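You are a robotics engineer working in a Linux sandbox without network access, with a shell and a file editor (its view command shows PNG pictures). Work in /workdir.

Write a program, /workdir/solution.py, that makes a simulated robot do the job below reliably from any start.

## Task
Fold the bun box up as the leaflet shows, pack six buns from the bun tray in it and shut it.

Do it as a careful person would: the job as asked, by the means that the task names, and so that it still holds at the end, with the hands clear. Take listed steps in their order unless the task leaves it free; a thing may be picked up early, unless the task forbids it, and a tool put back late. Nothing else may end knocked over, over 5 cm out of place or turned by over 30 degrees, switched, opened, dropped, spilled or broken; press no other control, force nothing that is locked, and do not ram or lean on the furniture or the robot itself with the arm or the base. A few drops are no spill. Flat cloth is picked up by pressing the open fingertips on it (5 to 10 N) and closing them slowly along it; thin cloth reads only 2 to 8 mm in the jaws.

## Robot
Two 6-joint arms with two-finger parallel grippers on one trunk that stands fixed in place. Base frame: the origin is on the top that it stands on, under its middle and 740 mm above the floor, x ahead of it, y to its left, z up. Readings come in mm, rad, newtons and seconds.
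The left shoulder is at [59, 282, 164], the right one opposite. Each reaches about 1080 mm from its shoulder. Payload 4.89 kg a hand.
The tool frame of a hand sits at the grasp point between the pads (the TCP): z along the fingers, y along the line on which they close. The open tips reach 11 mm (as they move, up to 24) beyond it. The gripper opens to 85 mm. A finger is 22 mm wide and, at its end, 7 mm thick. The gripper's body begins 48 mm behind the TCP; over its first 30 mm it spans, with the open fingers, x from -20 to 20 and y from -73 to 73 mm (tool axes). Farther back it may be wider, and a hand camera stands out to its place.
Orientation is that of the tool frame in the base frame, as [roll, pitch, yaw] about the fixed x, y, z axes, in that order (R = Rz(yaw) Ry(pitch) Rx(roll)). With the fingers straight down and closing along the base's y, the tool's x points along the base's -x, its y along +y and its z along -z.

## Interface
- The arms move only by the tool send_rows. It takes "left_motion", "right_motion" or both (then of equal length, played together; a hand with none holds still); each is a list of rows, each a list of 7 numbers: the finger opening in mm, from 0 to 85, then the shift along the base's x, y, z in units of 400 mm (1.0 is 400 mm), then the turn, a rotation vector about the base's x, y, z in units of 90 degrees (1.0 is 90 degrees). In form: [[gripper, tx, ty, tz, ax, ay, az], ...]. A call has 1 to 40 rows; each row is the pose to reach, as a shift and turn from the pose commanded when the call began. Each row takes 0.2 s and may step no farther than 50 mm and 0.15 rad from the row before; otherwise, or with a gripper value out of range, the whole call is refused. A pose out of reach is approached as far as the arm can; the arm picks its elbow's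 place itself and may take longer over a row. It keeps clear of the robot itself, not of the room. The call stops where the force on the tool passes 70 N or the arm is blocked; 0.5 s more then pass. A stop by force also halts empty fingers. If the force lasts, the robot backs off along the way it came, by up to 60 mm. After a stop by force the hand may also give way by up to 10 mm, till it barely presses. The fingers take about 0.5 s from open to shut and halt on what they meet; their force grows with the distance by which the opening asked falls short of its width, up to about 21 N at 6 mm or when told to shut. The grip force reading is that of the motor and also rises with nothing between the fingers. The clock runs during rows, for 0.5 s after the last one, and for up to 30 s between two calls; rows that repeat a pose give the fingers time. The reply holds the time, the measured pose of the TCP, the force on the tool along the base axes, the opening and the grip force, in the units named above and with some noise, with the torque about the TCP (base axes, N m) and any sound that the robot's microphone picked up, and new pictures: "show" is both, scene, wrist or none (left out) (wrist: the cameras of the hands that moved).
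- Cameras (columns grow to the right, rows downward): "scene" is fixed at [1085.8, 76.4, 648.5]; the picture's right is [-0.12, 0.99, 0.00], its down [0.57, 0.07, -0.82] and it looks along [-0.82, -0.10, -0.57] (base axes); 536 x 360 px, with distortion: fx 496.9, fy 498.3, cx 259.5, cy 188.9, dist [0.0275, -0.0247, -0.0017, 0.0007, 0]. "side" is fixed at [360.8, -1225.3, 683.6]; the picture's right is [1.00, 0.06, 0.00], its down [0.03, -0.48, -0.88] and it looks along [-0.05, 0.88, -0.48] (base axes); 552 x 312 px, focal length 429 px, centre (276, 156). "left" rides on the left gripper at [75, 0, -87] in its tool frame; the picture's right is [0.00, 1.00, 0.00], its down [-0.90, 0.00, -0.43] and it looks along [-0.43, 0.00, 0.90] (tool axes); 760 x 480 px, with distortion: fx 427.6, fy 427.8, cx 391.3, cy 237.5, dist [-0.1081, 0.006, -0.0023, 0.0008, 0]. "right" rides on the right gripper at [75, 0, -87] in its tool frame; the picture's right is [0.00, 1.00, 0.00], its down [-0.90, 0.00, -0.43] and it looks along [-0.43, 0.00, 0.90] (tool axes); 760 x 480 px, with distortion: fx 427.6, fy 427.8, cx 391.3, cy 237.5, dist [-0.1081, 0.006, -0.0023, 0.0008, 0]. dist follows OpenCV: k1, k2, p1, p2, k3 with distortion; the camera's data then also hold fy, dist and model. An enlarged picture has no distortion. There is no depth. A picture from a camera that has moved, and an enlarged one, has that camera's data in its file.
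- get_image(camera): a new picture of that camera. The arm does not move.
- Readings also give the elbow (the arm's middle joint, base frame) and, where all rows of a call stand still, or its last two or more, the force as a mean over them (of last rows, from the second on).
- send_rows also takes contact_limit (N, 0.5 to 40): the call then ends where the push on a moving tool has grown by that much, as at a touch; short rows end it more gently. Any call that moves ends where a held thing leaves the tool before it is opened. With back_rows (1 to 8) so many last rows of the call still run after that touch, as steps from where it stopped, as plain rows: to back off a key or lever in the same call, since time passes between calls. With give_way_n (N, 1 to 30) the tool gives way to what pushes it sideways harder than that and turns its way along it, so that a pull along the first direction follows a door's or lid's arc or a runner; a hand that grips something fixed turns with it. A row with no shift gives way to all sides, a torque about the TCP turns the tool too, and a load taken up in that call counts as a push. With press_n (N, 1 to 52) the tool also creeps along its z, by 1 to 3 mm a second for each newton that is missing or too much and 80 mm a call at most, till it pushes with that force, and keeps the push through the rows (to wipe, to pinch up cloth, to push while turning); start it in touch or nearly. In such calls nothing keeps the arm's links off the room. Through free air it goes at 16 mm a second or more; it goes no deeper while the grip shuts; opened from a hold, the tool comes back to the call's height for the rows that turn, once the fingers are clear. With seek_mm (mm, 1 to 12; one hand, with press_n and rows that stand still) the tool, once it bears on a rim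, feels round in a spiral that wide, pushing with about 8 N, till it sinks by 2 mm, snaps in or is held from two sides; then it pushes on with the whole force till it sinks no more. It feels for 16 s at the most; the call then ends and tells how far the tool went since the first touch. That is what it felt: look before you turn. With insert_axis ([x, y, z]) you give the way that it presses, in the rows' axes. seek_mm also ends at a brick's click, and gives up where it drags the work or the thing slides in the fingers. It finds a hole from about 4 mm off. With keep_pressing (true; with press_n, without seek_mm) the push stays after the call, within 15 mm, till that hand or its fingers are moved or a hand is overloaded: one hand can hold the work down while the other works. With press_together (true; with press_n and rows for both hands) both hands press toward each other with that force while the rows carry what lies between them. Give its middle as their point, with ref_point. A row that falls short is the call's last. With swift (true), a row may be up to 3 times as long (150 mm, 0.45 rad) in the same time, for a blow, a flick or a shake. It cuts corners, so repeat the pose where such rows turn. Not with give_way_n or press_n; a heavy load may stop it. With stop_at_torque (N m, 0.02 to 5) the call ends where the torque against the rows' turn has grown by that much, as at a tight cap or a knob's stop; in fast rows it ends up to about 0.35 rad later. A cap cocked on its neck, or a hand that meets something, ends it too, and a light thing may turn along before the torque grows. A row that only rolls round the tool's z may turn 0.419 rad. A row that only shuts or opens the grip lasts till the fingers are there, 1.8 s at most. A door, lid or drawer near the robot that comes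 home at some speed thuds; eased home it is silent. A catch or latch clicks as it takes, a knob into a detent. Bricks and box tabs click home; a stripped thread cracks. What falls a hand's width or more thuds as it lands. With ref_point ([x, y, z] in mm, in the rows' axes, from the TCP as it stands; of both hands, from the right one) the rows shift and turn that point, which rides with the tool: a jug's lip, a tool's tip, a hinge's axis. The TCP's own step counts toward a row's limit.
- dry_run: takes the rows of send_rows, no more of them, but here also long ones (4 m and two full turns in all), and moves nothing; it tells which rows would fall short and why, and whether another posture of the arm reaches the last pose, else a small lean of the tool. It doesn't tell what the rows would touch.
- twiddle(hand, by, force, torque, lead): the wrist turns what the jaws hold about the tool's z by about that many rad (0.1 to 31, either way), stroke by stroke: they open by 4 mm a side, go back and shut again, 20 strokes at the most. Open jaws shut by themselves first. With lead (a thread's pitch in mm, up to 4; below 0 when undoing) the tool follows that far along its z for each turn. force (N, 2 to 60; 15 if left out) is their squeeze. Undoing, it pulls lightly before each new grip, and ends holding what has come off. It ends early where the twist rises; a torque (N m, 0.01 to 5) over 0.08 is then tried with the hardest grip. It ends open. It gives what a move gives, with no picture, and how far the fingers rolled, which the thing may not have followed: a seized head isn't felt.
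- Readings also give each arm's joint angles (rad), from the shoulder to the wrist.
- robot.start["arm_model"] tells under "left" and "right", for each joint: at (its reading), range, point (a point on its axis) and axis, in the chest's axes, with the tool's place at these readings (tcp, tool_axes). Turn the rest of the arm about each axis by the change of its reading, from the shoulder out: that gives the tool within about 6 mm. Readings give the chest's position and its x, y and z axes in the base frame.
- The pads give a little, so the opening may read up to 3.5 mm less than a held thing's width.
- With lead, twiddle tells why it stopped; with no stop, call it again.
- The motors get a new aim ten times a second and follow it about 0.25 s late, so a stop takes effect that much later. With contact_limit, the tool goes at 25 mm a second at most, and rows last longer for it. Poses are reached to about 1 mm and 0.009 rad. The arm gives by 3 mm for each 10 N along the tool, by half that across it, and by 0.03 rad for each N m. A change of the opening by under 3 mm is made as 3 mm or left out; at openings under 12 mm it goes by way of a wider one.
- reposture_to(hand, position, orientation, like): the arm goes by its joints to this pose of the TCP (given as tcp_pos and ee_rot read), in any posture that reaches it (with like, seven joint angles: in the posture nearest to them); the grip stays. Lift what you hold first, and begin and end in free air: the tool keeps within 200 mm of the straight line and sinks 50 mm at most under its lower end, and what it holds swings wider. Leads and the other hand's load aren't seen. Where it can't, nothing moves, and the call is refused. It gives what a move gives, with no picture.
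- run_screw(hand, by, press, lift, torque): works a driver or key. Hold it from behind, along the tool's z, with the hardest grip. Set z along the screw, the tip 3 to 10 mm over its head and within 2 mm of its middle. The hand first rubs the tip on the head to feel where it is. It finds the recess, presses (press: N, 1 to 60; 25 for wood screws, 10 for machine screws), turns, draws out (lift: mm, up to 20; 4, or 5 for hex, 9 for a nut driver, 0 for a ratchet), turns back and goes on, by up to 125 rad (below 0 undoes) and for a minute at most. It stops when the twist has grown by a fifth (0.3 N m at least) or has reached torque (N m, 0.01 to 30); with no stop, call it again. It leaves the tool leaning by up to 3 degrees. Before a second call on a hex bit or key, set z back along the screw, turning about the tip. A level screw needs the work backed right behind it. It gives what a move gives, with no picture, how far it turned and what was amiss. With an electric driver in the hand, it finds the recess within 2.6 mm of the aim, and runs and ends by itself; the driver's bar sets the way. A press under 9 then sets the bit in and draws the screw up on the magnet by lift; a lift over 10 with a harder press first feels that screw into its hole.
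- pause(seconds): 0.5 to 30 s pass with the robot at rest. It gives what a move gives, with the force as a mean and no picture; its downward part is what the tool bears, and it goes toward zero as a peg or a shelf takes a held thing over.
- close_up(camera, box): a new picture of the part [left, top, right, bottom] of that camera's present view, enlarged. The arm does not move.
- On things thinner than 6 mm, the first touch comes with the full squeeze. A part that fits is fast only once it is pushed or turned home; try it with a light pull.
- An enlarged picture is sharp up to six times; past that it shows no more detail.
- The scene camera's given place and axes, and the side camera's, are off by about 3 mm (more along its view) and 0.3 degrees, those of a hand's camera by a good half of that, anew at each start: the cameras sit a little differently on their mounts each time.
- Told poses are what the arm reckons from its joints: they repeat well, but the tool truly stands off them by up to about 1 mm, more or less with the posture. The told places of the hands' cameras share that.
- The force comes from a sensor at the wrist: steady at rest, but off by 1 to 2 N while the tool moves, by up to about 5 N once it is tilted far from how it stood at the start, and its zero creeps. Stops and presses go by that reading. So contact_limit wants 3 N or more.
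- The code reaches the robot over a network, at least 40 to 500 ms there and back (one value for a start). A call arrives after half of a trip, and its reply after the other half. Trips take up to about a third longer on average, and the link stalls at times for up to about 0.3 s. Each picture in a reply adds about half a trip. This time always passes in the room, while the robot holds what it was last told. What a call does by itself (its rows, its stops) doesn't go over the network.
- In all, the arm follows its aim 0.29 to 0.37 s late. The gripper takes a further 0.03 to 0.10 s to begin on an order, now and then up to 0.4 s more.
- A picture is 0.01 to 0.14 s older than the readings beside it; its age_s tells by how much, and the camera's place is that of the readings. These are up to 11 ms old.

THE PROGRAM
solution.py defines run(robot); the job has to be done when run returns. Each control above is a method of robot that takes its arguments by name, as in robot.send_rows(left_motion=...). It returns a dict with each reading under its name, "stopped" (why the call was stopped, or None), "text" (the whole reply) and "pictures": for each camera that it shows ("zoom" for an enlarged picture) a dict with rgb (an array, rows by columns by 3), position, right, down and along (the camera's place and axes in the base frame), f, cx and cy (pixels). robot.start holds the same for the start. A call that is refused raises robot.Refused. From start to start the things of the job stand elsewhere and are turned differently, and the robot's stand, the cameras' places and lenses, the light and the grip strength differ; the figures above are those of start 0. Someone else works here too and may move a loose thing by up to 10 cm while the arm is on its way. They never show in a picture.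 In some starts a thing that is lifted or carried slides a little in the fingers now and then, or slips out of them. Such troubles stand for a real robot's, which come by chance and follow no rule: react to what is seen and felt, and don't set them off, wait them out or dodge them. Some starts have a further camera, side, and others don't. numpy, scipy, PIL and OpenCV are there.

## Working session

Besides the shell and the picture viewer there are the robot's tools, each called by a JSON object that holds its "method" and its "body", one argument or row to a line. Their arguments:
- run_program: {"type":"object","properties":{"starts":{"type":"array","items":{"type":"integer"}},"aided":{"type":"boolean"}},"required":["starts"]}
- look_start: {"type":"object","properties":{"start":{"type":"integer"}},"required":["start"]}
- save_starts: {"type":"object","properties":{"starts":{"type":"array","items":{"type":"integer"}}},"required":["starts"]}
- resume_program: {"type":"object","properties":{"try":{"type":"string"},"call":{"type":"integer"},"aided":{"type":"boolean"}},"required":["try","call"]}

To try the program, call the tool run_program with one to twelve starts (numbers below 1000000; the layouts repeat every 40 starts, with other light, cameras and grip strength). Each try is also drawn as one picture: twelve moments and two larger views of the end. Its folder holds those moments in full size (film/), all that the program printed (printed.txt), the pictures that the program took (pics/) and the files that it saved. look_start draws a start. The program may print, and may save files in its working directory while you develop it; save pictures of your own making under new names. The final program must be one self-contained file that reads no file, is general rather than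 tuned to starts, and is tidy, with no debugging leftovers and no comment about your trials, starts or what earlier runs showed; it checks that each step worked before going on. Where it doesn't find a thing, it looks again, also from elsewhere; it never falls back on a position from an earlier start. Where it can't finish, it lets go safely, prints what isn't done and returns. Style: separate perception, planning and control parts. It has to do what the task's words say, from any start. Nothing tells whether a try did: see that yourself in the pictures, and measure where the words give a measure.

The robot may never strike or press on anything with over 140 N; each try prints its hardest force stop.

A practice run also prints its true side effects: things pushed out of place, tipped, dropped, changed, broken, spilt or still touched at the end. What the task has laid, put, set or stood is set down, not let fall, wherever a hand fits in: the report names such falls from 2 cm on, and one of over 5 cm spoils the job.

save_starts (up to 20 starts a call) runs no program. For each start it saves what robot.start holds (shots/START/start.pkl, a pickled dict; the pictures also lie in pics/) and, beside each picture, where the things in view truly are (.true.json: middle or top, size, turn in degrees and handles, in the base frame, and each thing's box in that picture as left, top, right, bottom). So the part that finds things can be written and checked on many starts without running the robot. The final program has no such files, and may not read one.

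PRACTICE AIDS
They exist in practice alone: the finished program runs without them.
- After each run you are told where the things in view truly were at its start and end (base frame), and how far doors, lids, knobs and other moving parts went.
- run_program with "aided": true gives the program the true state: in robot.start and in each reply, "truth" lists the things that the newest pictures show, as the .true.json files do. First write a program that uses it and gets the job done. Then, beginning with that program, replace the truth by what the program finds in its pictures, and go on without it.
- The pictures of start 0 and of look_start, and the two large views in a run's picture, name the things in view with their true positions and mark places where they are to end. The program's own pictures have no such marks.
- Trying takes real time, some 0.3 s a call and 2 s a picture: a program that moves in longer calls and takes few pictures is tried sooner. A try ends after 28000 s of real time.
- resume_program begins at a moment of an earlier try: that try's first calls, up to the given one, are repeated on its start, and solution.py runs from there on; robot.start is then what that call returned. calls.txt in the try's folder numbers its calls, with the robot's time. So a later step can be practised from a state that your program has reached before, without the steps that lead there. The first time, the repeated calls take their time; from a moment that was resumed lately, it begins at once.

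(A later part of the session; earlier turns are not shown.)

{"method": "run_program", "body": {
  "starts": [361,384,394,387,362,366,377,378,382,389,395,396],
  "aided": false
}}

```text
start 361: the program ran to its end; ended at 1422 s after 562 calls; force stops 0; side effects: none; picture: runs/065_start361/film.png
truly, at the start (base frame, mm): bun box middle [35.0, -210.0, 2.0], turned 32.0 degrees; bun middle [234.0, 199.0, 18.0], turned -121.0 degrees; bun box inside top [34.0, -208.0, 3.0], turned 32.0 degrees; bun middle [225.0, -2.0, 18.0], turned 38.0 degrees; bun middle [269.0, 77.0, 18.0], turned 172.0 degrees; bun middle [146.0, 42.0, 18.0], turned -29.0 degrees; bun middle [312.0, 156.0, 18.0], turned -54.0 degrees; bun middle [190.0, 121.0, 18.0], turned 105.0 degrees; spelt name plate middle [682.0, 583.0, 28.0], turned 45.0 degrees
truly, at the end (base frame, mm): bun box middle [225.0, -201.0, 2.0], turned -113.0 degrees; bun middle [234.0, 199.0, 18.0], turned -121.0 degrees; bun box inside top [226.0, -202.0, 4.0], turned -113.0 degrees; bun middle [225.0, -2.0, 18.0], turned 38.0 degrees; bun middle [269.0, 77.0, 18.0], turned 172.0 degrees; bun middle [146.0, 42.0, 18.0], turned -29.0 degrees; bun middle [312.0, 156.0, 18.0], turned -54.0 degrees; bun middle [190.0, 121.0, 18.0], turned 105.0 degrees; bun box lid flap middle [486.0, -312.0, -5.0], turned to -0.0 degrees (shut 90.0, open 0.0); bun box left lid wing middle [451.0, -173.0, -1.0], turned to 0.3 degrees (shut 90.0, open 0.0); bun box lid middle [403.0, -277.0, -1.0], turned to -0.8 degrees (shut 90.0, open 0.0); bun box right lid wing middle [362.0, -383.0, -2.0], turned to 0.1 degrees (shut 90.0, open 0.0); bun box left back ear middle [320.0, -165.0, 28.0], turned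 to 84.3 degrees (shut 90.0, open 0.0); bun box back wall middle [316.0, -240.0, 2.0], turned to -1.2 degrees (shut 90.0, open 0.0); bun box right back ear middle [263.0, -294.0, 28.0], turned to 88.9 degrees (shut 90.0, open 0.0)
truly, parts that move: bun box right front ear turns from 90 (shut) to 0 (open) degrees: -0 at the start, -68.1 to 143.5 on the way, 84.6 at the end; bun box right back ear turns from 90 (shut) to 0 (open) degrees: 0 at the start, -68.1 to 150 on the way, 88.9 at the end; bun box right side turns from 90 (shut) to 0 (open) degrees: 0 at the start, 0 to 157.6 on the way, 89.2 at the end; bun box back wall turns from 90 (shut) to 0 (open) degrees: -0 at the start, -1.4 to 0.3 on the way, -1.2 at the end; bun box right lid wing turns from 90 (shut) to 0 (open) degrees: 0 at the start, 0 to 0.1 on the way, 0.1 at the end; bun box lid turns from 90 (shut) to 0 (open) degrees: 0 at the start, -0.8 to 0.4 on the way, -0.8 at the end; bun box front wall turns from 90 (shut) to 0 (open) degrees: -0 at the start, -0 to 17 on the way, 9.6 at the end; bun box left lid wing turns from 90 (shut) to 0 (open) degrees: 0 at the start, 0 to 0.3 on the way, 0.3 at the end

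start 384: the program ran to its end; ended at 1054 s after 525 calls; force stops 0; side effects: none; picture: runs/065_start384/film.png
truly, at the start (base frame, mm): bun box middle [85.0, -190.0, 2.0], turned 17.0 degrees; bun middle [259.0, 72.0, 18.0], turned -12.0 degrees; bun box inside top [85.0, -189.0, 3.0], turned 17.0 degrees; bun middle [418.0, 196.0, 18.0], turned -171.0 degrees; bun middle [436.0, 107.0, 18.0], turned -104.0 degrees; bun middle [330.0, 178.0, 18.0], turned 55.0 degrees; bun middle [348.0, 90.0, 18.0], turned 122.0 degrees; bun middle [242.0, 160.0, 18.0], turned -79.0 degrees; spelt name plate middle [753.0, 583.0, 28.0], turned 45.0 degrees; wheat name plate middle [714.0, 622.0, 28.0], turned 45.0 degrees; rye starter jar middle [661.0, 675.0, 49.0], turned 45.0 degrees
truly, at the end (base frame, mm): bun box middle [206.0, -121.0, 2.0], turned -83.0 degrees; bun middle [232.0, -61.0, 17.0], turned 1.0 degrees; bun box inside top [208.0, -121.0, 3.0], turned -83.0 degrees; bun middle [248.0, -176.0, 17.0], turned 102.0 degrees; bun middle [237.0, -119.0, 17.0], turned -26.0 degrees; bun middle [173.0, -69.0, 17.0], turned -152.0 degrees; bun middle [186.0, -183.0, 17.0], turned 123.0 degrees; bun middle [179.0, -124.0, 17.0], turned 138.0 degrees; spelt name plate middle [753.0, 583.0, 28.0], turned 45.0 degrees; wheat name plate middle [714.0, 622.0, 28.0], turned 45.0 degrees; rye starter jar middle [661.0, 675.0, 49.0], turned 45.0 degrees
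truly, parts that move: bun box right front ear turns from 90 (shut) to 0 (open) degrees: -0 at the start, -68 to 145.6 on the way, 89.6 at the end; bun box right back ear turns from 90 (shut) to 0 (open) degrees: 0 at the start, -68 to 147.1 on the way, 89.5 at the end; bun box right side turns from 90 (shut) to 0 (open) degrees: 0 at the start, 0 to 157.6 on the way, 90.1 at the end; bun box back wall turns from 90 (shut) to 0 (open) degrees: -0 at the start, -0.1 to 90.5 on the way, 87.6 at the end; bun box right lid wing turns from 90 (shut) to 0 (open) degrees: 0 at the start, 0 to 155 on the way, 91.9 at the end; bun box lid turns from 90 (shut) to 0 (open) degrees: 0 at the start, -0.1 to 93.2 on the way, 93.2 at the end; bun box front wall turns from 90 (shut) to 0 (open) degrees: -0 at the start, -0 to 90.5 on the way, 89.5 at the end; bun box left lid wing turns from 90 (shut) to 0 (open) degrees: 0 at the start, 0 to 154.9 on the way, 91.8 at the end

start 394: the program ran to its end; ended at 1386 s after 803 calls; force stops 0; side effects: bun was let fall 4 cm into its place; picture: runs/065_start394/film.png
truly, at the start (base frame, mm): bun box middle [126.0, -254.0, 2.0], turned 45.0 degrees; bun middle [301.0, -52.0, 18.0], turned 37.0 degrees; bun box inside top [125.0, -253.0, 3.0], turned 45.0 degrees; bun middle [385.0, 131.0, 18.0], turned -164.0 degrees; bun middle [441.0, 61.0, 18.0], turned 129.0 degrees; bun middle [315.0, 74.0, 18.0], turned -30.0 degrees; bun middle [244.0, 18.0, 18.0], turned 104.0 degrees; bun middle [371.0, 4.0, 18.0], turned -97.0 degrees; bun tray middle [343.0, 39.0, 6.0], turned 129.0 degrees
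truly, at the end (base frame, mm): bun box middle [-200.0, -178.0, 2.0], turned 115.0 degrees; bun middle [-203.0, -241.0, 17.0], turned 114.0 degrees; bun box inside top [-202.0, -179.0, 3.0], turned 115.0 degrees; bun middle [-252.0, -138.0, 17.0], turned 121.0 degrees; bun middle [-226.0, -190.0, 17.0], turned 40.0 degrees; bun middle [-155.0, -221.0, 17.0], turned 108.0 degrees; bun middle [-205.0, -116.0, 17.0], turned -109.0 degrees; bun middle [262.0, -157.0, 14.0], turned -21.0 degrees; bun tray middle [343.0, 39.0, 6.0], turned 129.0 degrees
truly, parts that move: bun box right front ear turns from 90 (shut) to 0 (open) degrees: -0 at the start, -63.2 to 149.2 on the way, 89.6 at the end; bun box inner wall turns from 90 (shut) to 0 (open) degrees: -0 at the start, -0 to 109.2 on the way, 93.5 at the end; bun box left lid wing turns from 90 (shut) to 0 (open) degrees: 0 at the start, 0 to 155.1 on the way, 92.3 at the end; bun box left back ear turns from 90 (shut) to 0 (open) degrees: 0 at the start, -67.6 to 143.7 on the way, 86.5 at the end; bun box lid turns from 90 (shut) to 0 (open) degrees: -0 at the start, -0.1 to 25 on the way, 8 at the end; bun box lid flap turns from 90 (shut) to 0 (open) degrees: 0 at the start, 0 to 102.7 on the way, 54.1 at the end; bun box back wall turns from 90 (shut) to 0 (open) degrees: -0 at the start, -0.4 to 44.7 on the way, 42.9 at the end; bun box left side turns from 90 (shut) to 0 (open) degrees: 0 at the start, 0 to 157.5 on the way, 90 at the end

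start 387: the program ran to its end; ended at 1073 s after 506 calls; force stops 0; side effects: none; picture: runs/065_start387/film.png
truly, at the start (base frame, mm): bun box middle [159.0, -59.0, 2.0], turned 34.0 degrees; bun middle [367.0, 136.0, 18.0], turned 21.0 degrees; bun box inside top [158.0, -57.0, 3.0], turned 34.0 degrees; bun middle [415.0, 254.0, 18.0], turned -46.0 degrees; bun middle [497.0, 290.0, 18.0], turned -180.0 degrees; bun middle [533.0, 207.0, 18.0], turned 113.0 degrees; bun middle [332.0, 219.0, 18.0], turned 88.0 degrees; bun middle [450.0, 172.0, 18.0], turned -113.0 degrees; bun tray middle [432.0, 213.0, 6.0], turned 113.0 degrees; bun box right front ear middle [318.0, -71.0, 2.0], turned to -0.0 degrees (shut 90.0, open 0.0); rye starter jar middle [697.0, 781.0, 49.0], turned 45.0 degrees; wheat name plate middle [750.0, 728.0, 28.0], turned 45.0 degrees; spelt name plate middle [789.0, 689.0, 28.0], turned 45.0 degrees; bun box right side middle [262.0, 12.0, 2.0], turned to 0.0 degrees (shut 90.0, open 0.0); wheat starter jar middle [630.0, 848.0, 49.0], turned 45.0 degrees
truly, at the end (base frame, mm): bun box middle [321.0, -73.0, 2.0], turned 45.0 degrees; bun middle [256.0, -91.0, 17.0], turned -143.0 degrees; bun box inside top [319.0, -71.0, 3.0], turned 45.0 degrees; bun middle [341.0, -9.0, 17.0], turned -173.0 degrees; bun middle [298.0, -50.0, 17.0], turned 28.0 degrees; bun middle [298.0, -132.0, 17.0], turned -105.0 degrees; bun middle [381.0, -51.0, 17.0], turned 52.0 degrees; bun middle [341.0, -92.0, 17.0], turned 135.0 degrees; bun box right front ear middle [420.0, -74.0, 27.0], turned to 89.6 degrees (shut 90.0, open 0.0); bun box wall top middle [370.0, -123.0, 53.0], turned to 82.8 degrees (shut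 90.0, open 0.0); bun box right side middle [391.0, -3.0, 27.0], turned to 90.1 degrees (shut 90.0, open 0.0); bun box right lid wing middle [384.0, -3.0, 31.0], turned to 92.0 degrees (shut 90.0, open 0.0); bun box front wall middle [373.0, -125.0, 27.0], turned to 89.5 degrees (shut 90.0, open 0.0); bun box inner wall middle [368.0, -120.0, 28.0], turned to 96.4 degrees (shut 90.0, open 0.0); bun box lid flap middle [365.0, -117.0, 27.0], turned to 85.7 degrees (shut 90.0, open 0.0); bun box lid middle [316.0, -68.0, 50.0], turned to 94.0 degrees (shut 90.0, open 0.0)
truly, parts that move: bun box right front ear turns from 90 (shut) to 0 (open) degrees: -0 at the start, -68.1 to 142.6 on the way, 89.6 at the end; bun box right side turns from 90 (shut) to 0 (open) degrees: 0 at the start, 0 to 157.6 on the way, 90.1 at the end; bun box right lid wing turns from 90 (shut) to 0 (open) degrees: 0 at the start, 0 to 154.5 on the way, 92 at the end; bun box inner wall turns from 90 (shut) to 0 (open) degrees: -0 at the start, -0.9 to 106.9 on the way, 96.4 at the end; bun box wall top turns from 90 (shut) to 0 (open) degrees: -0 at the start, -0.4 to 97.1 on the way, 82.8 at the end; bun box front wall turns from 90 (shut) to 0 (open) degrees: -0 at the start, -0 to 90.4 on the way, 89.5 at the end; bun box right back ear turns from 90 (shut) to 0 (open) degrees: 0 at the start, -68 to 144.5 on the way, 89.5 at the end; bun box back wall turns from 90 (shut) to 0 (open) degrees: -0 at the start, -0.2 to 90.5 on the way, 87.6 at the end

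start 362: the program ran to its end; ended at 1074 s after 580 calls; force stops 0; side effects: none; picture: runs/065_start362/film.png
truly, at the start (base frame, mm): bun box middle [398.0, -159.0, 2.0], turned 87.0 degrees; bun middle [301.0, 208.0, 18.0], turned 84.0 degrees; bun box inside top [396.0, -159.0, 3.0], turned 87.0 degrees; bun middle [221.0, 249.0, 18.0], turned -50.0 degrees; bun middle [423.0, 247.0, 18.0], turned 151.0 degrees; bun middle [343.0, 288.0, 18.0], turned 17.0 degrees; bun middle [381.0, 167.0, 18.0], turned -142.0 degrees; bun middle [263.0, 329.0, 18.0], turned -117.0 degrees; bun box right front ear middle [504.0, -39.0, 2.0], turned to -0.0 degrees (shut 90.0, open 0.0); bun box right side middle [404.0, -34.0, 2.0], turned to 0.0 degrees (shut 90.0, open 0.0); bun box front wall middle [498.0, -164.0, 2.0], turned to -0.0 degrees (shut 90.0, open 0.0); bun box wall top middle [526.0, -165.0, 2.0], turned to -0.0 degrees (shut 90.0, open 0.0); bun box right back ear middle [305.0, -30.0, 2.0], turned to 0.0 degrees (shut 90.0, open 0.0); bun box inner wall middle [555.0, -166.0, 2.0], turned to -0.0 degrees (shut 90.0, open 0.0); bun box back wall middle [298.0, -154.0, 2.0], turned to -0.0 degrees (shut 90.0, open 0.0); bun tray middle [322.0, 248.0, 6.0], turned -117.0 degrees
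truly, at the end (base frame, mm): bun box middle [418.0, -113.0, 2.0], turned 87.0 degrees; bun middle [384.0, -166.0, 17.0], turned 153.0 degrees; bun box inside top [416.0, -112.0, 3.0], turned 87.0 degrees; bun middle [388.0, -52.0, 17.0], turned -111.0 degrees; bun middle [384.0, -112.0, 17.0], turned 106.0 degrees; bun middle [440.0, -174.0, 17.0], turned 42.0 degrees; bun middle [449.0, -57.0, 17.0], turned 77.0 degrees; bun middle [444.0, -113.0, 17.0], turned -153.0 degrees; bun box wall top middle [489.0, -117.0, 53.0], turned to 83.3 degrees (shut 90.0, open 0.0); bun box right lid wing middle [419.0, -19.0, 31.0], turned to 92.5 degrees (shut 90.0, open 0.0); bun box right front ear middle [493.0, -47.0, 27.0], turned to 89.6 degrees (shut 90.0, open 0.0); bun box lid middle [411.0, -112.0, 50.0], turned to 94.3 degrees (shut 90.0, open 0.0); bun box right side middle [424.0, -14.0, 27.0], turned to 89.9 degrees (shut 90.0, open 0.0); bun box inner wall middle [485.0, -116.0, 28.0], turned to 95.8 degrees (shut 90.0, open 0.0); bun box lid flap middle [480.0, -116.0, 27.0], turned to 85.5 degrees (shut 90.0, open 0.0); bun box front wall middle [492.0, -117.0, 27.0], turned to 89.5 degrees (shut 90.0, open 0.0)
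truly, parts that move: bun box right front ear turns from 90 (shut) to 0 (open) degrees: -0 at the start, -65.5 to 143.6 on the way, 89.6 at the end; bun box right side turns from 90 (shut) to 0 (open) degrees: 0 at the start, 0 to 156.8 on the way, 89.9 at the end; bun box front wall turns from 90 (shut) to 0 (open) degrees: -0 at the start, -0.1 to 90.5 on the way, 89.5 at the end; bun box wall top turns from 90 (shut) to 0 (open) degrees: -0 at the start, -0.2 to 97.2 on the way, 83.3 at the end; bun box right back ear turns from 90 (shut) to 0 (open) degrees: 0 at the start, -65.5 to 144.7 on the way, 89.5 at the end; bun box inner wall turns from 90 (shut) to 0 (open) degrees: -0 at the start, -0.1 to 109.2 on the way, 95.8 at the end; bun box back wall turns from 90 (shut) to 0 (open) degrees: -0 at the start, -0.1 to 90.5 on the way, 87.7 at the end; bun box right lid wing turns from 90 (shut) to 0 (open) degrees: 0 at the start, 0 to 155.4 on the way, 92.5 at the end

start 366: the program ran to its end; ended at 932 s after 466 calls; force stops 0; side effects: none; picture: runs/065_start366/film.png
truly, at the start (base frame, mm): bun box middle [335.0, -95.0, 2.0], turned 91.0 degrees; bun middle [320.0, 281.0, 18.0], turned -164.0 degrees; bun box inside top [334.0, -95.0, 3.0], turned 91.0 degrees; bun middle [261.0, 168.0, 18.0], turned 129.0 degrees; bun middle [148.0, 226.0, 18.0], turned -72.0 degrees; bun middle [234.0, 254.0, 18.0], turned 62.0 degrees; bun middle [347.0, 195.0, 18.0], turned -97.0 degrees; bun middle [176.0, 140.0, 18.0], turned -5.0 degrees; bun box right front ear middle [433.0, 32.0, 2.0], turned to -0.0 degrees (shut 90.0, open 0.0); bun box wall top middle [464.0, -92.0, 2.0], turned to -0.0 degrees (shut 90.0, open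 0.0); bun box inner wall middle [492.0, -92.0, 2.0], turned to -0.0 degrees (shut 90.0, open 0.0); bun box front wall middle [435.0, -93.0, 2.0], turned to -0.0 degrees (shut 90.0, open 0.0); bun box right side middle [333.0, 29.0, 2.0], turned to 0.0 degrees (shut 90.0, open 0.0); bun box left front ear middle [438.0, -217.0, 2.0], turned to -0.0 degrees (shut 90.0, open 0.0); bun tray middle [248.0, 211.0, 6.0], turned -72.0 degrees; bun box right back ear middle [233.0, 27.0, 2.0], turned to 0.0 degrees (shut 90.0, open 0.0)
truly, at the end (base frame, mm): bun box middle [361.0, -64.0, 2.0], turned 95.0 degrees; bun middle [334.0, -124.0, 17.0], turned -177.0 degrees; bun box inside top [360.0, -64.0, 3.0], turned 95.0 degrees; bun middle [324.0, -8.0, 17.0], turned 101.0 degrees; bun middle [329.0, -67.0, 17.0], turned 1.0 degrees; bun middle [392.0, -119.0, 17.0], turned -33.0 degrees; bun middle [379.0, 0.0, 17.0], turned -157.0 degrees; bun middle [387.0, -61.0, 17.0], turned -113.0 degrees; bun box wall top middle [432.0, -57.0, 53.0], turned to 84.1 degrees (shut 90.0, open 0.0); bun box right front ear middle [425.0, 12.0, 27.0], turned to 89.6 degrees (shut 90.0, open 0.0); bun box lid flap middle [424.0, -58.0, 31.0], turned to 87.1 degrees (shut 90.0, open 0.0); bun box lid middle [354.0, -65.0, 52.0], turned to 92.5 degrees (shut 90.0, open 0.0); bun box front wall middle [435.0, -57.0, 27.0], turned to 89.5 degrees (shut 90.0, open 0.0); bun box inner wall middle [428.0, -58.0, 28.0], turned to 95.0 degrees (shut 90.0, open 0.0); bun box right lid wing middle [349.0, 29.0, 33.0], turned to 91.8 degrees (shut 90.0, open 0.0); bun box right side middle [352.0, 35.0, 27.0], turned to 89.6 degrees (shut 90.0, open 0.0)
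truly, parts that move: bun box right front ear turns from 90 (shut) to 0 (open) degrees: -0 at the start, -68.3 to 142.8 on the way, 89.6 at the end; bun box wall top turns from 90 (shut) to 0 (open) degrees: -0 at the start, -0 to 97.4 on the way, 84.1 at the end; bun box inner wall turns from 90 (shut) to 0 (open) degrees: -0 at the start, -0 to 109.3 on the way, 95 at the end; bun box front wall turns from 90 (shut) to 0 (open) degrees: -0 at the start, -0 to 90.3 on the way, 89.5 at the end; bun box right side turns from 90 (shut) to 0 (open) degrees: 0 at the start, 0 to 157.7 on the way, 89.6 at the end; bun box left front ear turns from 90 (shut) to 0 (open) degrees: -0 at the start, -68.9 to 143.6 on the way, 89.6 at the end; bun box right back ear turns from 90 (shut) to 0 (open) degrees: 0 at the start, -68.2 to 142.3 on the way, 89.4 at the end; bun box back wall turns from 90 (shut) to 0 (open) degrees: -0 at the start, -0.1 to 90.5 on the way, 87.5 at the end

start 377: the program ran to its end; ended at 1187 s after 506 calls; force stops 0; side effects: none; picture: runs/065_start377/film.png
truly, at the start (base frame, mm): bun box middle [204.0, -125.0, 2.0], turned 73.0 degrees; bun middle [116.0, 170.0, 18.0], turned 92.0 degrees; bun box inside top [202.0, -125.0, 3.0], turned 73.0 degrees; bun middle [61.0, 284.0, 18.0], turned -109.0 degrees; bun middle [201.0, 140.0, 18.0], turned -134.0 degrees; bun middle [31.0, 199.0, 18.0], turned -42.0 degrees; bun middle [231.0, 225.0, 18.0], turned 159.0 degrees; bun middle [146.0, 255.0, 18.0], turned 25.0 degrees; bun box right front ear middle [335.0, -35.0, 2.0], turned to -0.0 degrees (shut 90.0, open 0.0); bun box right side middle [240.0, -6.0, 2.0], turned to 0.0 degrees (shut 90.0, open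 0.0); bun box wall top middle [327.0, -162.0, 2.0], turned to -0.0 degrees (shut 90.0, open 0.0); bun box front wall middle [300.0, -154.0, 2.0], turned to -0.0 degrees (shut 90.0, open 0.0); bun box inner wall middle [354.0, -171.0, 2.0], turned to -0.0 degrees (shut 90.0, open 0.0); bun box right back ear middle [145.0, 22.0, 2.0], turned to 0.0 degrees (shut 90.0, open 0.0); bun tray middle [131.0, 212.0, 6.0], turned -109.0 degrees; bun box back wall middle [108.0, -97.0, 2.0], turned to -0.0 degrees (shut 90.0, open 0.0)
truly, at the end (base frame, mm): bun box middle [329.0, -74.0, 2.0], turned 93.0 degrees; bun middle [300.0, -132.0, 17.0], turned -11.0 degrees; bun box inside top [327.0, -74.0, 3.0], turned 93.0 degrees; bun middle [294.0, -16.0, 17.0], turned 119.0 degrees; bun middle [297.0, -75.0, 17.0], turned 93.0 degrees; bun middle [360.0, -133.0, 17.0], turned -166.0 degrees; bun middle [351.0, -14.0, 17.0], turned 94.0 degrees; bun middle [355.0, -73.0, 17.0], turned -59.0 degrees; bun box wall top middle [400.0, -70.0, 53.0], turned to 84.4 degrees (shut 90.0, open 0.0); bun box right lid wing middle [320.0, 20.0, 32.0], turned to 92.4 degrees (shut 90.0, open 0.0); bun box right front ear middle [396.0, 0.0, 27.0], turned to 89.6 degrees (shut 90.0, open 0.0); bun box right side middle [324.0, 25.0, 27.0], turned to 90.0 degrees (shut 90.0, open 0.0); bun box lid middle [322.0, -74.0, 52.0], turned to 93.0 degrees (shut 90.0, open 0.0); bun box lid flap middle [392.0, -70.0, 30.0], turned to 86.7 degrees (shut 90.0, open 0.0); bun box inner wall middle [396.0, -70.0, 28.0], turned to 94.7 degrees (shut 90.0, open 0.0); bun box front wall middle [403.0, -70.0, 27.0], turned to 89.5 degrees (shut 90.0, open 0.0)
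truly, parts that move: bun box right front ear turns from 90 (shut) to 0 (open) degrees: -0 at the start, -68.4 to 144.4 on the way, 89.6 at the end; bun box right side turns from 90 (shut) to 0 (open) degrees: 0 at the start, 0 to 157.7 on the way, 90 at the end; bun box wall top turns from 90 (shut) to 0 (open) degrees: -0 at the start, -0 to 97.2 on the way, 84.4 at the end; bun box front wall turns from 90 (shut) to 0 (open) degrees: -0 at the start, -0 to 90.5 on the way, 89.5 at the end; bun box inner wall turns from 90 (shut) to 0 (open) degrees: -0 at the start, -0 to 108.9 on the way, 94.7 at the end; bun box right back ear turns from 90 (shut) to 0 (open) degrees: 0 at the start, -68.3 to 145.6 on the way, 89.5 at the end; bun box back wall turns from 90 (shut) to 0 (open) degrees: -0 at the start, -0.5 to 90.5 on the way, 87.5 at the end; bun box right lid wing turns from 90 (shut) to 0 (open) degrees: 0 at the start, 0 to 154.9 on the way, 92.4 at the end

start 378: the program ran to its end; ended at 1076 s after 473 calls; force stops 0; side effects: none; picture: runs/065_start378/film.png
truly, at the start (base frame, mm): bun box middle [207.0, -122.0, 2.0], turned 128.0 degrees; bun middle [422.0, 179.0, 18.0], turned 106.0 degrees; bun box inside top [205.0, -123.0, 3.0], turned 128.0 degrees; bun middle [337.0, 151.0, 18.0], turned 173.0 degrees; bun middle [309.0, 237.0, 18.0], turned 39.0 degrees; bun middle [366.0, 350.0, 18.0], turned -162.0 degrees; bun middle [394.0, 265.0, 18.0], turned -28.0 degrees; bun middle [280.0, 322.0, 18.0], turned -95.0 degrees; bun box left front ear middle [362.0, -158.0, 2.0], turned to -0.0 degrees (shut 90.0, open 0.0); bun box inner wall middle [330.0, -25.0, 2.0], turned to -0.0 degrees (shut 90.0, open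 0.0); bun box wall top middle [308.0, -42.0, 2.0], turned to -0.0 degrees (shut 90.0, open 0.0); bun box front wall middle [285.0, -60.0, 2.0], turned to -0.0 degrees (shut 90.0, open 0.0); bun box left side middle [283.0, -220.0, 2.0], turned to 0.0 degrees (shut 90.0, open 0.0); bun tray middle [351.0, 251.0, 6.0], turned -162.0 degrees; bun box right front ear middle [209.0, 38.0, 2.0], turned to -0.0 degrees (shut 90.0, open 0.0)
truly, at the end (base frame, mm): bun box middle [434.0, -127.0, 2.0], turned 83.0 degrees; bun middle [397.0, -179.0, 17.0], turned 139.0 degrees; bun box inside top [433.0, -127.0, 3.0], turned 83.0 degrees; bun middle [411.0, -62.0, 17.0], turned 71.0 degrees; bun middle [403.0, -122.0, 17.0], turned 3.0 degrees; bun middle [454.0, -188.0, 17.0], turned -67.0 degrees; bun middle [470.0, -71.0, 17.0], turned 161.0 degrees; bun middle [461.0, -128.0, 17.0], turned 123.0 degrees; bun box wall top middle [505.0, -135.0, 53.0], turned to 85.3 degrees (shut 90.0, open 0.0); bun box right front ear middle [513.0, -66.0, 27.0], turned to 89.6 degrees (shut 90.0, open 0.0); bun box front wall middle [508.0, -136.0, 27.0], turned to 89.5 degrees (shut 90.0, open 0.0); bun box inner wall middle [501.0, -135.0, 28.0], turned to 93.9 degrees (shut 90.0, open 0.0); bun box lid flap middle [497.0, -134.0, 28.0], turned to 86.1 degrees (shut 90.0, open 0.0); bun box lid middle [427.0, -126.0, 51.0], turned to 93.6 degrees (shut 90.0, open 0.0); bun box right lid wing middle [441.0, -33.0, 32.0], turned to 92.7 degrees (shut 90.0, open 0.0); bun box right side middle [446.0, -28.0, 27.0], turned to 90.0 degrees (shut 90.0, open 0.0)
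truly, parts that move: bun box left front ear turns from 90 (shut) to 0 (open) degrees: -0 at the start, -68.7 to 138.8 on the way, 89.6 at the end; bun box inner wall turns from 90 (shut) to 0 (open) degrees: -0 at the start, -0 to 108.5 on the way, 93.9 at the end; bun box wall top turns from 90 (shut) to 0 (open) degrees: -0 at the start, -0 to 97.2 on the way, 85.3 at the end; bun box front wall turns from 90 (shut) to 0 (open) degrees: -0 at the start, -0 to 90.4 on the way, 89.5 at the end; bun box left side turns from 90 (shut) to 0 (open) degrees: 0 at the start, 0 to 157.8 on the way, 90.2 at the end; bun box right front ear turns from 90 (shut) to 0 (open) degrees: -0 at the start, -67.1 to 145.7 on the way, 89.6 at the end; bun box right side turns from 90 (shut) to 0 (open) degrees: 0 at the start, 0 to 157.3 on the way, 90 at the end; bun box right back ear turns from 90 (shut) to 0 (open) degrees: 0 at the start, -67.1 to 144.4 on the way, 89.5 at the end

start 382: the program ran to its end; ended at 883 s after 443 calls; force stops 0; side effects: none; picture: runs/065_start382/film.png
truly, at the start (base frame, mm): bun box middle [311.0, 159.0, 2.0], turned 121.0 degrees; bun middle [361.0, 640.0, 18.0], turned 2.0 degrees; bun box inside top [310.0, 158.0, 3.0], turned 121.0 degrees; bun middle [444.0, 480.0, 18.0], turned 94.0 degrees; bun middle [281.0, 599.0, 18.0], turned -65.0 degrees; bun middle [402.0, 560.0, 18.0], turned -132.0 degrees; bun middle [364.0, 439.0, 18.0], turned 27.0 degrees; bun middle [323.0, 519.0, 18.0], turned 161.0 degrees; rye starter jar middle [140.0, 1095.0, 49.0], turned 90.0 degrees; wheat name plate middle [215.0, 1095.0, 28.0], turned 90.0 degrees; spelt name plate middle [270.0, 1095.0, 28.0], turned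 90.0 degrees; wheat starter jar middle [45.0, 1095.0, 49.0], turned 90.0 degrees; bun box left front ear middle [461.0, 103.0, 2.0], turned to -0.0 degrees (shut 90.0, open 0.0); parts board middle [145.0, 1145.0, 10.0], turned 90.0 degrees; spelt starter jar middle [140.0, 1195.0, 49.0], turned 90.0 degrees; barley name plate middle [215.0, 1195.0, 28.0], turned 90.0 degrees
truly, at the end (base frame, mm): bun box middle [409.0, 120.0, 2.0], turned 116.0 degrees; bun middle [406.0, 54.0, 17.0], turned -65.0 degrees; bun box inside top [408.0, 119.0, 3.0], turned 116.0 degrees; bun middle [355.0, 159.0, 17.0], turned 29.0 degrees; bun middle [380.0, 105.0, 17.0], turned 84.0 degrees; bun middle [458.0, 79.0, 17.0], turned 148.0 degrees; bun middle [408.0, 185.0, 17.0], turned -157.0 degrees; bun middle [432.0, 131.0, 17.0], turned -76.0 degrees; rye starter jar middle [140.0, 1095.0, 49.0], turned 90.0 degrees; bun box left front ear middle [504.0, 88.0, 27.0], turned to 89.6 degrees (shut 90.0, open 0.0); bun box left lid wing middle [447.0, 34.0, 32.0], turned to 92.5 degrees (shut 90.0, open 0.0); bun box left side middle [453.0, 31.0, 27.0], turned to 89.6 degrees (shut 90.0, open 0.0); wheat name plate middle [215.0, 1095.0, 28.0], turned 90.0 degrees; bun box wall top middle [473.0, 151.0, 53.0], turned to 84.1 degrees (shut 90.0, open 0.0); spelt name plate middle [270.0, 1095.0, 28.0], turned 90.0 degrees; bun box lid middle [403.0, 116.0, 51.0], turned to 93.4 degrees (shut 90.0, open 0.0)
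truly, parts that move: bun box left front ear turns from 90 (shut) to 0 (open) degrees: -0 at the start, -67.8 to 145.2 on the way, 89.6 at the end; bun box left side turns from 90 (shut) to 0 (open) degrees: 0 at the start, 0 to 157.6 on the way, 89.6 at the end; bun box wall top turns from 90 (shut) to 0 (open) degrees: -0 at the start, -0 to 97.2 on the way, 84.1 at the end; bun box inner wall turns from 90 (shut) to 0 (open) degrees: -0 at the start, -0 to 107.6 on the way, 95.1 at the end; bun box left back ear turns from 90 (shut) to 0 (open) degrees: 0 at the start, -67.8 to 143.2 on the way, 89.4 at the end; bun box front wall turns from 90 (shut) to 0 (open) degrees: -0 at the start, -0 to 90.2 on the way, 89.5 at the end; bun box left lid wing turns from 90 (shut) to 0 (open) degrees: 0 at the start, 0 to 155.1 on the way, 92.5 at the end; bun box back wall turns from 90 (shut) to 0 (open) degrees: -0 at the start, -0.3 to 90.5 on the way, 87.6 at the end

start 389: the program ran to its end; ended at 1031 s after 481 calls; force stops 0; side effects: none; picture: runs/065_start389/film.png
truly, at the start (base frame, mm): bun box middle [272.0, -176.0, 2.0], turned 124.0 degrees; bun middle [230.0, 147.0, 18.0], turned 165.0 degrees; bun box inside top [271.0, -177.0, 3.0], turned 124.0 degrees; bun middle [319.0, 162.0, 18.0], turned 98.0 degrees; bun middle [214.0, 236.0, 18.0], turned 31.0 degrees; bun middle [199.0, 324.0, 18.0], turned -103.0 degrees; bun middle [303.0, 251.0, 18.0], turned -36.0 degrees; bun middle [288.0, 340.0, 18.0], turned -170.0 degrees; bun box inner wall middle [403.0, -89.0, 2.0], turned to -0.0 degrees (shut 90.0, open 0.0); bun box wall top middle [379.0, -104.0, 2.0], turned to -0.0 degrees (shut 90.0, open 0.0); bun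 box front wall middle [355.0, -120.0, 2.0], turned to -0.0 degrees (shut 90.0, open 0.0); bun tray middle [259.0, 243.0, 6.0], turned -170.0 degrees; bun box left front ear middle [425.0, -224.0, 2.0], turned to -0.0 degrees (shut 90.0, open 0.0); bun box right front ear middle [286.0, -17.0, 2.0], turned to -0.0 degrees (shut 90.0, open 0.0)
truly, at the end (base frame, mm): bun box middle [368.0, -45.0, 2.0], turned 109.0 degrees; bun middle [356.0, -110.0, 17.0], turned 43.0 degrees; bun box inside top [366.0, -46.0, 3.0], turned 109.0 degrees; bun middle [320.0, 1.0, 17.0], turned 152.0 degrees; bun middle [338.0, -55.0, 17.0], turned -94.0 degrees; bun middle [411.0, -92.0, 17.0], turned -72.0 degrees; bun middle [376.0, 20.0, 17.0], turned 178.0 degrees; bun middle [394.0, -37.0, 17.0], turned -144.0 degrees; bun box wall top middle [435.0, -23.0, 53.0], turned to 85.3 degrees (shut 90.0, open 0.0); bun box front wall middle [438.0, -22.0, 27.0], turned to 89.5 degrees (shut 90.0, open 0.0); bun box inner wall middle [432.0, -24.0, 28.0], turned to 93.9 degrees (shut 90.0, open 0.0); bun box lid flap middle [427.0, -26.0, 27.0], turned to 85.5 degrees (shut 90.0, open 0.0); bun box left front ear middle [457.0, -89.0, 27.0], turned to 89.6 degrees (shut 90.0, open 0.0); bun box right front ear middle [413.0, 43.0, 27.0], turned to 89.6 degrees (shut 90.0, open 0.0); bun box lid middle [361.0, -48.0, 50.0], turned to 94.2 degrees (shut 90.0, open 0.0); bun box left lid wing middle [393.0, -136.0, 31.0], turned to 92.1 degrees (shut 90.0, open 0.0)
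truly, parts that move: bun box inner wall turns from 90 (shut) to 0 (open) degrees: -0 at the start, -0 to 109.1 on the way, 93.9 at the end; bun box wall top turns from 90 (shut) to 0 (open) degrees: -0 at the start, -0 to 97.2 on the way, 85.3 at the end; bun box front wall turns from 90 (shut) to 0 (open) degrees: -0 at the start, -0 to 90.3 on the way, 89.5 at the end; bun box left front ear turns from 90 (shut) to 0 (open) degrees: -0 at the start, -68.4 to 146 on the way, 89.6 at the end; bun box right front ear turns from 90 (shut) to 0 (open) degrees: -0 at the start, -65.3 to 146.5 on the way, 89.6 at the end; bun box right side turns from 90 (shut) to 0 (open) degrees: 0 at the start, 0 to 156.7 on the way, 90.1 at the end; bun box left side turns from 90 (shut) to 0 (open) degrees: 0 at the start, 0 to 157.7 on the way, 90.5 at the end; bun box right back ear turns from 90 (shut) to 0 (open) degrees: 0 at the start, -65.2 to 144.5 on the way, 89.5 at the end

start 395: the program ran to its end; ended at 931 s after 500 calls; force stops 0; side effects: none; picture: runs/065_start395/film.png
truly, at the start (base frame, mm): bun box middle [206.0, -168.0, 2.0], turned 119.0 degrees; bun middle [202.0, 285.0, 18.0], turned -79.0 degrees; bun box inside top [205.0, -169.0, 3.0], turned 119.0 degrees; bun middle [243.0, 110.0, 18.0], turned 13.0 degrees; bun middle [310.0, 218.0, 18.0], turned -146.0 degrees; bun middle [289.0, 306.0, 18.0], turned -12.0 degrees; bun middle [222.0, 198.0, 18.0], turned 147.0 degrees; bun middle [330.0, 131.0, 18.0], turned 80.0 degrees; bun box inner wall middle [344.0, -92.0, 2.0], turned to -0.0 degrees (shut 90.0, open 0.0); bun box right front ear middle [233.0, -11.0, 2.0], turned to -0.0 degrees (shut 90.0, open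 0.0); bun box wall top middle [319.0, -106.0, 2.0], turned to -0.0 degrees (shut 90.0, open 0.0); bun box front wall middle [294.0, -120.0, 2.0], turned to -0.0 degrees (shut 90.0, open 0.0); bun tray middle [266.0, 208.0, 6.0], turned 13.0 degrees; bun box right side middle [146.0, -59.0, 2.0], turned to 0.0 degrees (shut 90.0, open 0.0); bun box left front ear middle [354.0, -229.0, 2.0], turned to -0.0 degrees (shut 90.0, open 0.0)
truly, at the end (base frame, mm): bun box middle [322.0, -75.0, 2.0], turned 95.0 degrees; bun middle [297.0, -135.0, 17.0], turned 56.0 degrees; bun box inside top [321.0, -75.0, 3.0], turned 95.0 degrees; bun middle [287.0, -21.0, 17.0], turned -12.0 degrees; bun middle [291.0, -79.0, 17.0], turned -171.0 degrees; bun middle [358.0, -130.0, 17.0], turned 124.0 degrees; bun middle [347.0, -16.0, 17.0], turned -66.0 degrees; bun middle [348.0, -74.0, 17.0], turned 63.0 degrees; bun box wall top middle [393.0, -69.0, 53.0], turned to 85.4 degrees (shut 90.0, open 0.0); bun box right front ear middle [388.0, 1.0, 27.0], turned to 89.6 degrees (shut 90.0, open 0.0); bun box right lid wing middle [311.0, 19.0, 32.0], turned to 92.4 degrees (shut 90.0, open 0.0); bun box right side middle [315.0, 24.0, 27.0], turned to 89.9 degrees (shut 90.0, open 0.0); bun box lid middle [315.0, -75.0, 52.0], turned to 93.0 degrees (shut 90.0, open 0.0); bun box lid flap middle [385.0, -70.0, 30.0], turned to 86.7 degrees (shut 90.0, open 0.0); bun box inner wall middle [389.0, -69.0, 28.0], turned to 93.7 degrees (shut 90.0, open 0.0); bun box front wall middle [397.0, -69.0, 27.0], turned to 89.5 degrees (shut 90.0, open 0.0)
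truly, parts that move: bun box inner wall turns from 90 (shut) to 0 (open) degrees: -0 at the start, -0.1 to 108.9 on the way, 93.7 at the end; bun box right front ear turns from 90 (shut) to 0 (open) degrees: -0 at the start, -68.1 to 141.4 on the way, 89.6 at the end; bun box wall top turns from 90 (shut) to 0 (open) degrees: -0 at the start, -0 to 97.3 on the way, 85.4 at the end; bun box front wall turns from 90 (shut) to 0 (open) degrees: -0 at the start, -0.1 to 90.4 on the way, 89.5 at the end; bun box right side turns from 90 (shut) to 0 (open) degrees: 0 at the start, 0 to 157.6 on the way, 89.9 at the end; bun box left front ear turns from 90 (shut) to 0 (open) degrees: -0 at the start, -69.1 to 147.1 on the way, 89.6 at the end; bun box right back ear turns from 90 (shut) to 0 (open) degrees: 0 at the start, -68 to 143.3 on the way, 89.5 at the end; bun box back wall turns from 90 (shut) to 0 (open) degrees: -0 at the start, -0.3 to 90.5 on the way, 87.6 at the end

start 396: the program ran to its end; ended at 1010 s after 533 calls; force stops 1, the hardest at 86 N; side effects: none; picture: runs/065_start396/film.png
truly, at the start (base frame, mm): bun box middle [262.0, -109.0, 2.0], turned 92.0 degrees; bun middle [80.0, 261.0, 18.0], turned 71.0 degrees; bun box inside top [260.0, -109.0, 3.0], turned 92.0 degrees; bun middle [179.0, 181.0, 18.0], turned -130.0 degrees; bun middle [268.0, 189.0, 18.0], turned 96.0 degrees; bun middle [260.0, 279.0, 18.0], turned 163.0 degrees; bun middle [89.0, 172.0, 18.0], turned 4.0 degrees; bun middle [170.0, 270.0, 18.0], turned -63.0 degrees; bun box right front ear middle [357.0, 20.0, 2.0], turned to -0.0 degrees (shut 90.0, open 0.0); bun box inner wall middle [419.0, -102.0, 2.0], turned to -0.0 degrees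 (shut 90.0, open 0.0); bun box wall top middle [391.0, -103.0, 2.0], turned to -0.0 degrees (shut 90.0, open 0.0); bun box front wall middle [362.0, -104.0, 2.0], turned to -0.0 degrees (shut 90.0, open 0.0); bun box right side middle [257.0, 16.0, 2.0], turned to 0.0 degrees (shut 90.0, open 0.0); bun box left front ear middle [367.0, -229.0, 2.0], turned to -0.0 degrees (shut 90.0, open 0.0); bun box right back ear middle [158.0, 11.0, 2.0], turned to 0.0 degrees (shut 90.0, open 0.0); bun box left side middle [268.0, -233.0, 2.0], turned to 0.0 degrees (shut 90.0, open 0.0)
truly, at the end (base frame, mm): bun box middle [311.0, -59.0, 2.0], turned 92.0 degrees; bun middle [279.0, -119.0, 17.0], turned 38.0 degrees; bun box inside top [309.0, -59.0, 3.0], turned 92.0 degrees; bun middle [273.0, -5.0, 17.0], turned -158.0 degrees; bun middle [279.0, -59.0, 17.0], turned 114.0 degrees; bun middle [338.0, -114.0, 17.0], turned 121.0 degrees; bun middle [334.0, 3.0, 17.0], turned -120.0 degrees; bun middle [336.0, -56.0, 17.0], turned 71.0 degrees; bun box wall top middle [382.0, -56.0, 53.0], turned to 84.0 degrees (shut 90.0, open 0.0); bun box right front ear middle [379.0, 14.0, 27.0], turned to 89.6 degrees (shut 90.0, open 0.0); bun box front wall middle [385.0, -56.0, 27.0], turned to 89.5 degrees (shut 90.0, open 0.0); bun box inner wall middle [378.0, -56.0, 28.0], turned to 95.1 degrees (shut 90.0, open 0.0); bun box lid flap middle [373.0, -56.0, 29.0], turned to 86.3 degrees (shut 90.0, open 0.0); bun box right lid wing middle [303.0, 34.0, 32.0], turned to 92.5 degrees (shut 90.0, open 0.0); bun box lid middle [304.0, -59.0, 51.0], turned to 93.4 degrees (shut 90.0, open 0.0); bun box right side middle [307.0, 40.0, 27.0], turned to 89.9 degrees (shut 90.0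, open 0.0)
truly, parts that move: bun box right front ear turns from 90 (shut) to 0 (open) degrees: -0 at the start, -68.2 to 145.4 on the way, 89.6 at the end; bun box inner wall turns from 90 (shut) to 0 (open) degrees: -0 at the start, -0.4 to 108.8 on the way, 95.1 at the end; bun box wall top turns from 90 (shut) to 0 (open) degrees: -0 at the start, -0.2 to 97.2 on the way, 84 at the end; bun box front wall turns from 90 (shut) to 0 (open) degrees: -0 at the start, -0.2 to 90.5 on the way, 89.5 at the end; bun box right side turns from 90 (shut) to 0 (open) degrees: 0 at the start, 0 to 157.6 on the way, 89.9 at the end; bun box left front ear turns from 90 (shut) to 0 (open) degrees: -0 at the start, -70.7 to 148.6 on the way, 89.6 at the end; bun box right back ear turns from 90 (shut) to 0 (open) degrees: 0 at the start, -68.1 to 144.5 on the way, 89.5 at the end; bun box left side turns from 90 (shut) to 0 (open) degrees: 0 at the start, 0 to 158.4 on the way, 89.8 at the end
```

```bash
cd /workdir; ./sum 065; cat lg
```

```text
== start361 [562|1422|2921] END LEAF@21 >l rwL >l lwR >r rbeR >r lfeL >r rfeL >r lbeL >l frR [front wall did not lock.]@318 frR [front wall did not lock.]@353 frR [front wall did not lock.]@387 frR [front wall did not lock.]@422 frR [front wall did not lock.]@456 frR [front wall did not lock.]@487 frR [Giving up: front wall did not lock]@521 LEAF@533
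== start362 [580|1074|1862] END lwR [DRY left hand would fall short: row 23, 24, 25, 26, 27 (row 23: arm would meet other arm; ]@16 rwL lfeL rbeL rfeL >l lbeR frL rwiL lwiR flR >l baR@276 buLx2@299 [jaws did not get bun.]@328 buLx3@348 [left hand: stopped in row 3 (left hand): held thing left tool; commanded pose is now measu]@399 buL@415 buR@433 [right hand: stopped in row 4 (right hand): held thing left tool; commanded pose is now mea]@456 [DRY right hand would fall short: row 1, 2, 3, 4, 5, 6, 7, 8, 9, 10, 11, 12 (row 1: arm wou]x3@465 [DRY right hand would fall short: row 1, 2, 3, 4, 5, 6, 7, 8, 9, 10, 11, 12, 13, 14, 15, 16]x4@468 [DRY right hand would fall short: row 1, 2, 3, 4, 5, 6, 7, 8, 9, 10, 11, 12 (row 1: arm wou]@472 buRx2@486 >l liL@543
== start366 [466|932|1670] END lwR rwL lfeL rbeL rfeL >l lbeR frL flR lwiR rwiL baR@254 buLx4@275 [jaws did not get bun.]@335 buL@350 buRx2@370 >l liL@428
== start377 [506|1187|2049] END rwL >l lwR lfeL rbeL rfeL >l lbeR frL lwiR >l rwiL flR baR@285 buLx3@306 buR@357 [jaws did not get bun.]@369 buL@389 buRx2@409 >l liL@466
== start378 [473|1076|1949] END lwR rwL lfeL rfeL >l rbeL >l lbeL frL rwiR lwiR >l flR >l baR@309 buLx5@332 buR@414 liL@437
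== start382 [443|883|1598] END lwR rwL lbeR lfeL >l rfeL >l rbeR frR lwiR flR rwiL baR@277 buLx6@304 liL@406
== start384 [525|1054|1803] END LEAF@21 rwL lwR rbeL lbeR rfeL >l lfeR frR flL >r lwiL rwiR >l baL@314 buLx5@337 >l buR@434 liL@458 LEAF@498
== start387 [506|1073|1871] END rwL >l lwR rfeL rbeL >l lbeR lfeR frL rwiL >l lwiR >l flR >l baR@312 >l buRx6@350 >l liR@469
== start389 [481|1030|1829] END lwR rwL lfeL [DRY right hand would fall short: row 25, 26, 27, 28, 29, 30, 31, 32, 33, 34, 35 (row 25: a]@64 rfeL >l rbeL >l lbeR frL rwiR lwiR >l flR baR@308 buLx3@335 buRx3@384 liR@444
== start394 [803|1386|2221] END LEAF@21 rwL >l lwR >l lbeR >l rfeL >l rbeL >l lfeR >l frR flL >r rwiR >r lwiL >r baR@403 >r buRx4@441 [a finger came down on something.]@498 buRx3@518 [right hand: stopped in row 8 (right hand): held thing left tool; commanded pose is now mea]@573 [no bun is within reach.]x5@608 [Giving up: no bun is within reach]@764 LEAF@776
== start395 [500|931|1691] END rwL lwR lfeL rfeL >l rbeL >l lbeR frL rwiR lwiR flR >l baR@288 buLx5@309 buR@391 [jaws did not get bun.]@403 buL@423 >l liL@462
== start396 [533|1010|1791] END rwL lwR rfeL lfeR rbeL >l lbeR frR lwiR >l rwiL >l flR baR@287 buL@308 [a finger came down on something.]@313 buLx2@347 buRx3@382 [no bun is within reach.]@432 buR@446 >l liL@485 [right hand: stopped in row 40 (right hand): force on tool passed its limit at 86 N (readin]@489 liL@492
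#!/usr/bin/env python3
"""./lg RUN_startN FROM TO : log lines of these calls"""
import sys,re
a,b=int(sys.argv[2]),int(sys.argv[3])
for l in open(f'/workdir/runs/{sys.argv[1]}/log.txt'):
    m=re.match(r'\[(\d+)\|(\d+)\|(\d+)\] +(.*)',l)
    if m and a<=int(m[1])<=b and 'STATE' not in l and (len(sys.argv)<5 or re.search(sys.argv[4],l)):
        t=re.sub(r' +',' ',m[4]).replace(', ',',').replace('[ ','[').replace(' ]',']').replace("'",'')
        t=re.sub(r'stopped in row (\d+) \(\w+ hand\)',r'r\1',t);t=re.sub(r' O \[[^]]*\]',lambda o:'' if max(map(lambda x:abs(float(x)),o[0][4:-1].split(',')))<3 else ' O'+str([round(float(x)) for x in o[0][4:-1].split(',')]).replace(' ',''),t)
        print(m[1],re.sub(r'^\w+/','',t)[:230])
```

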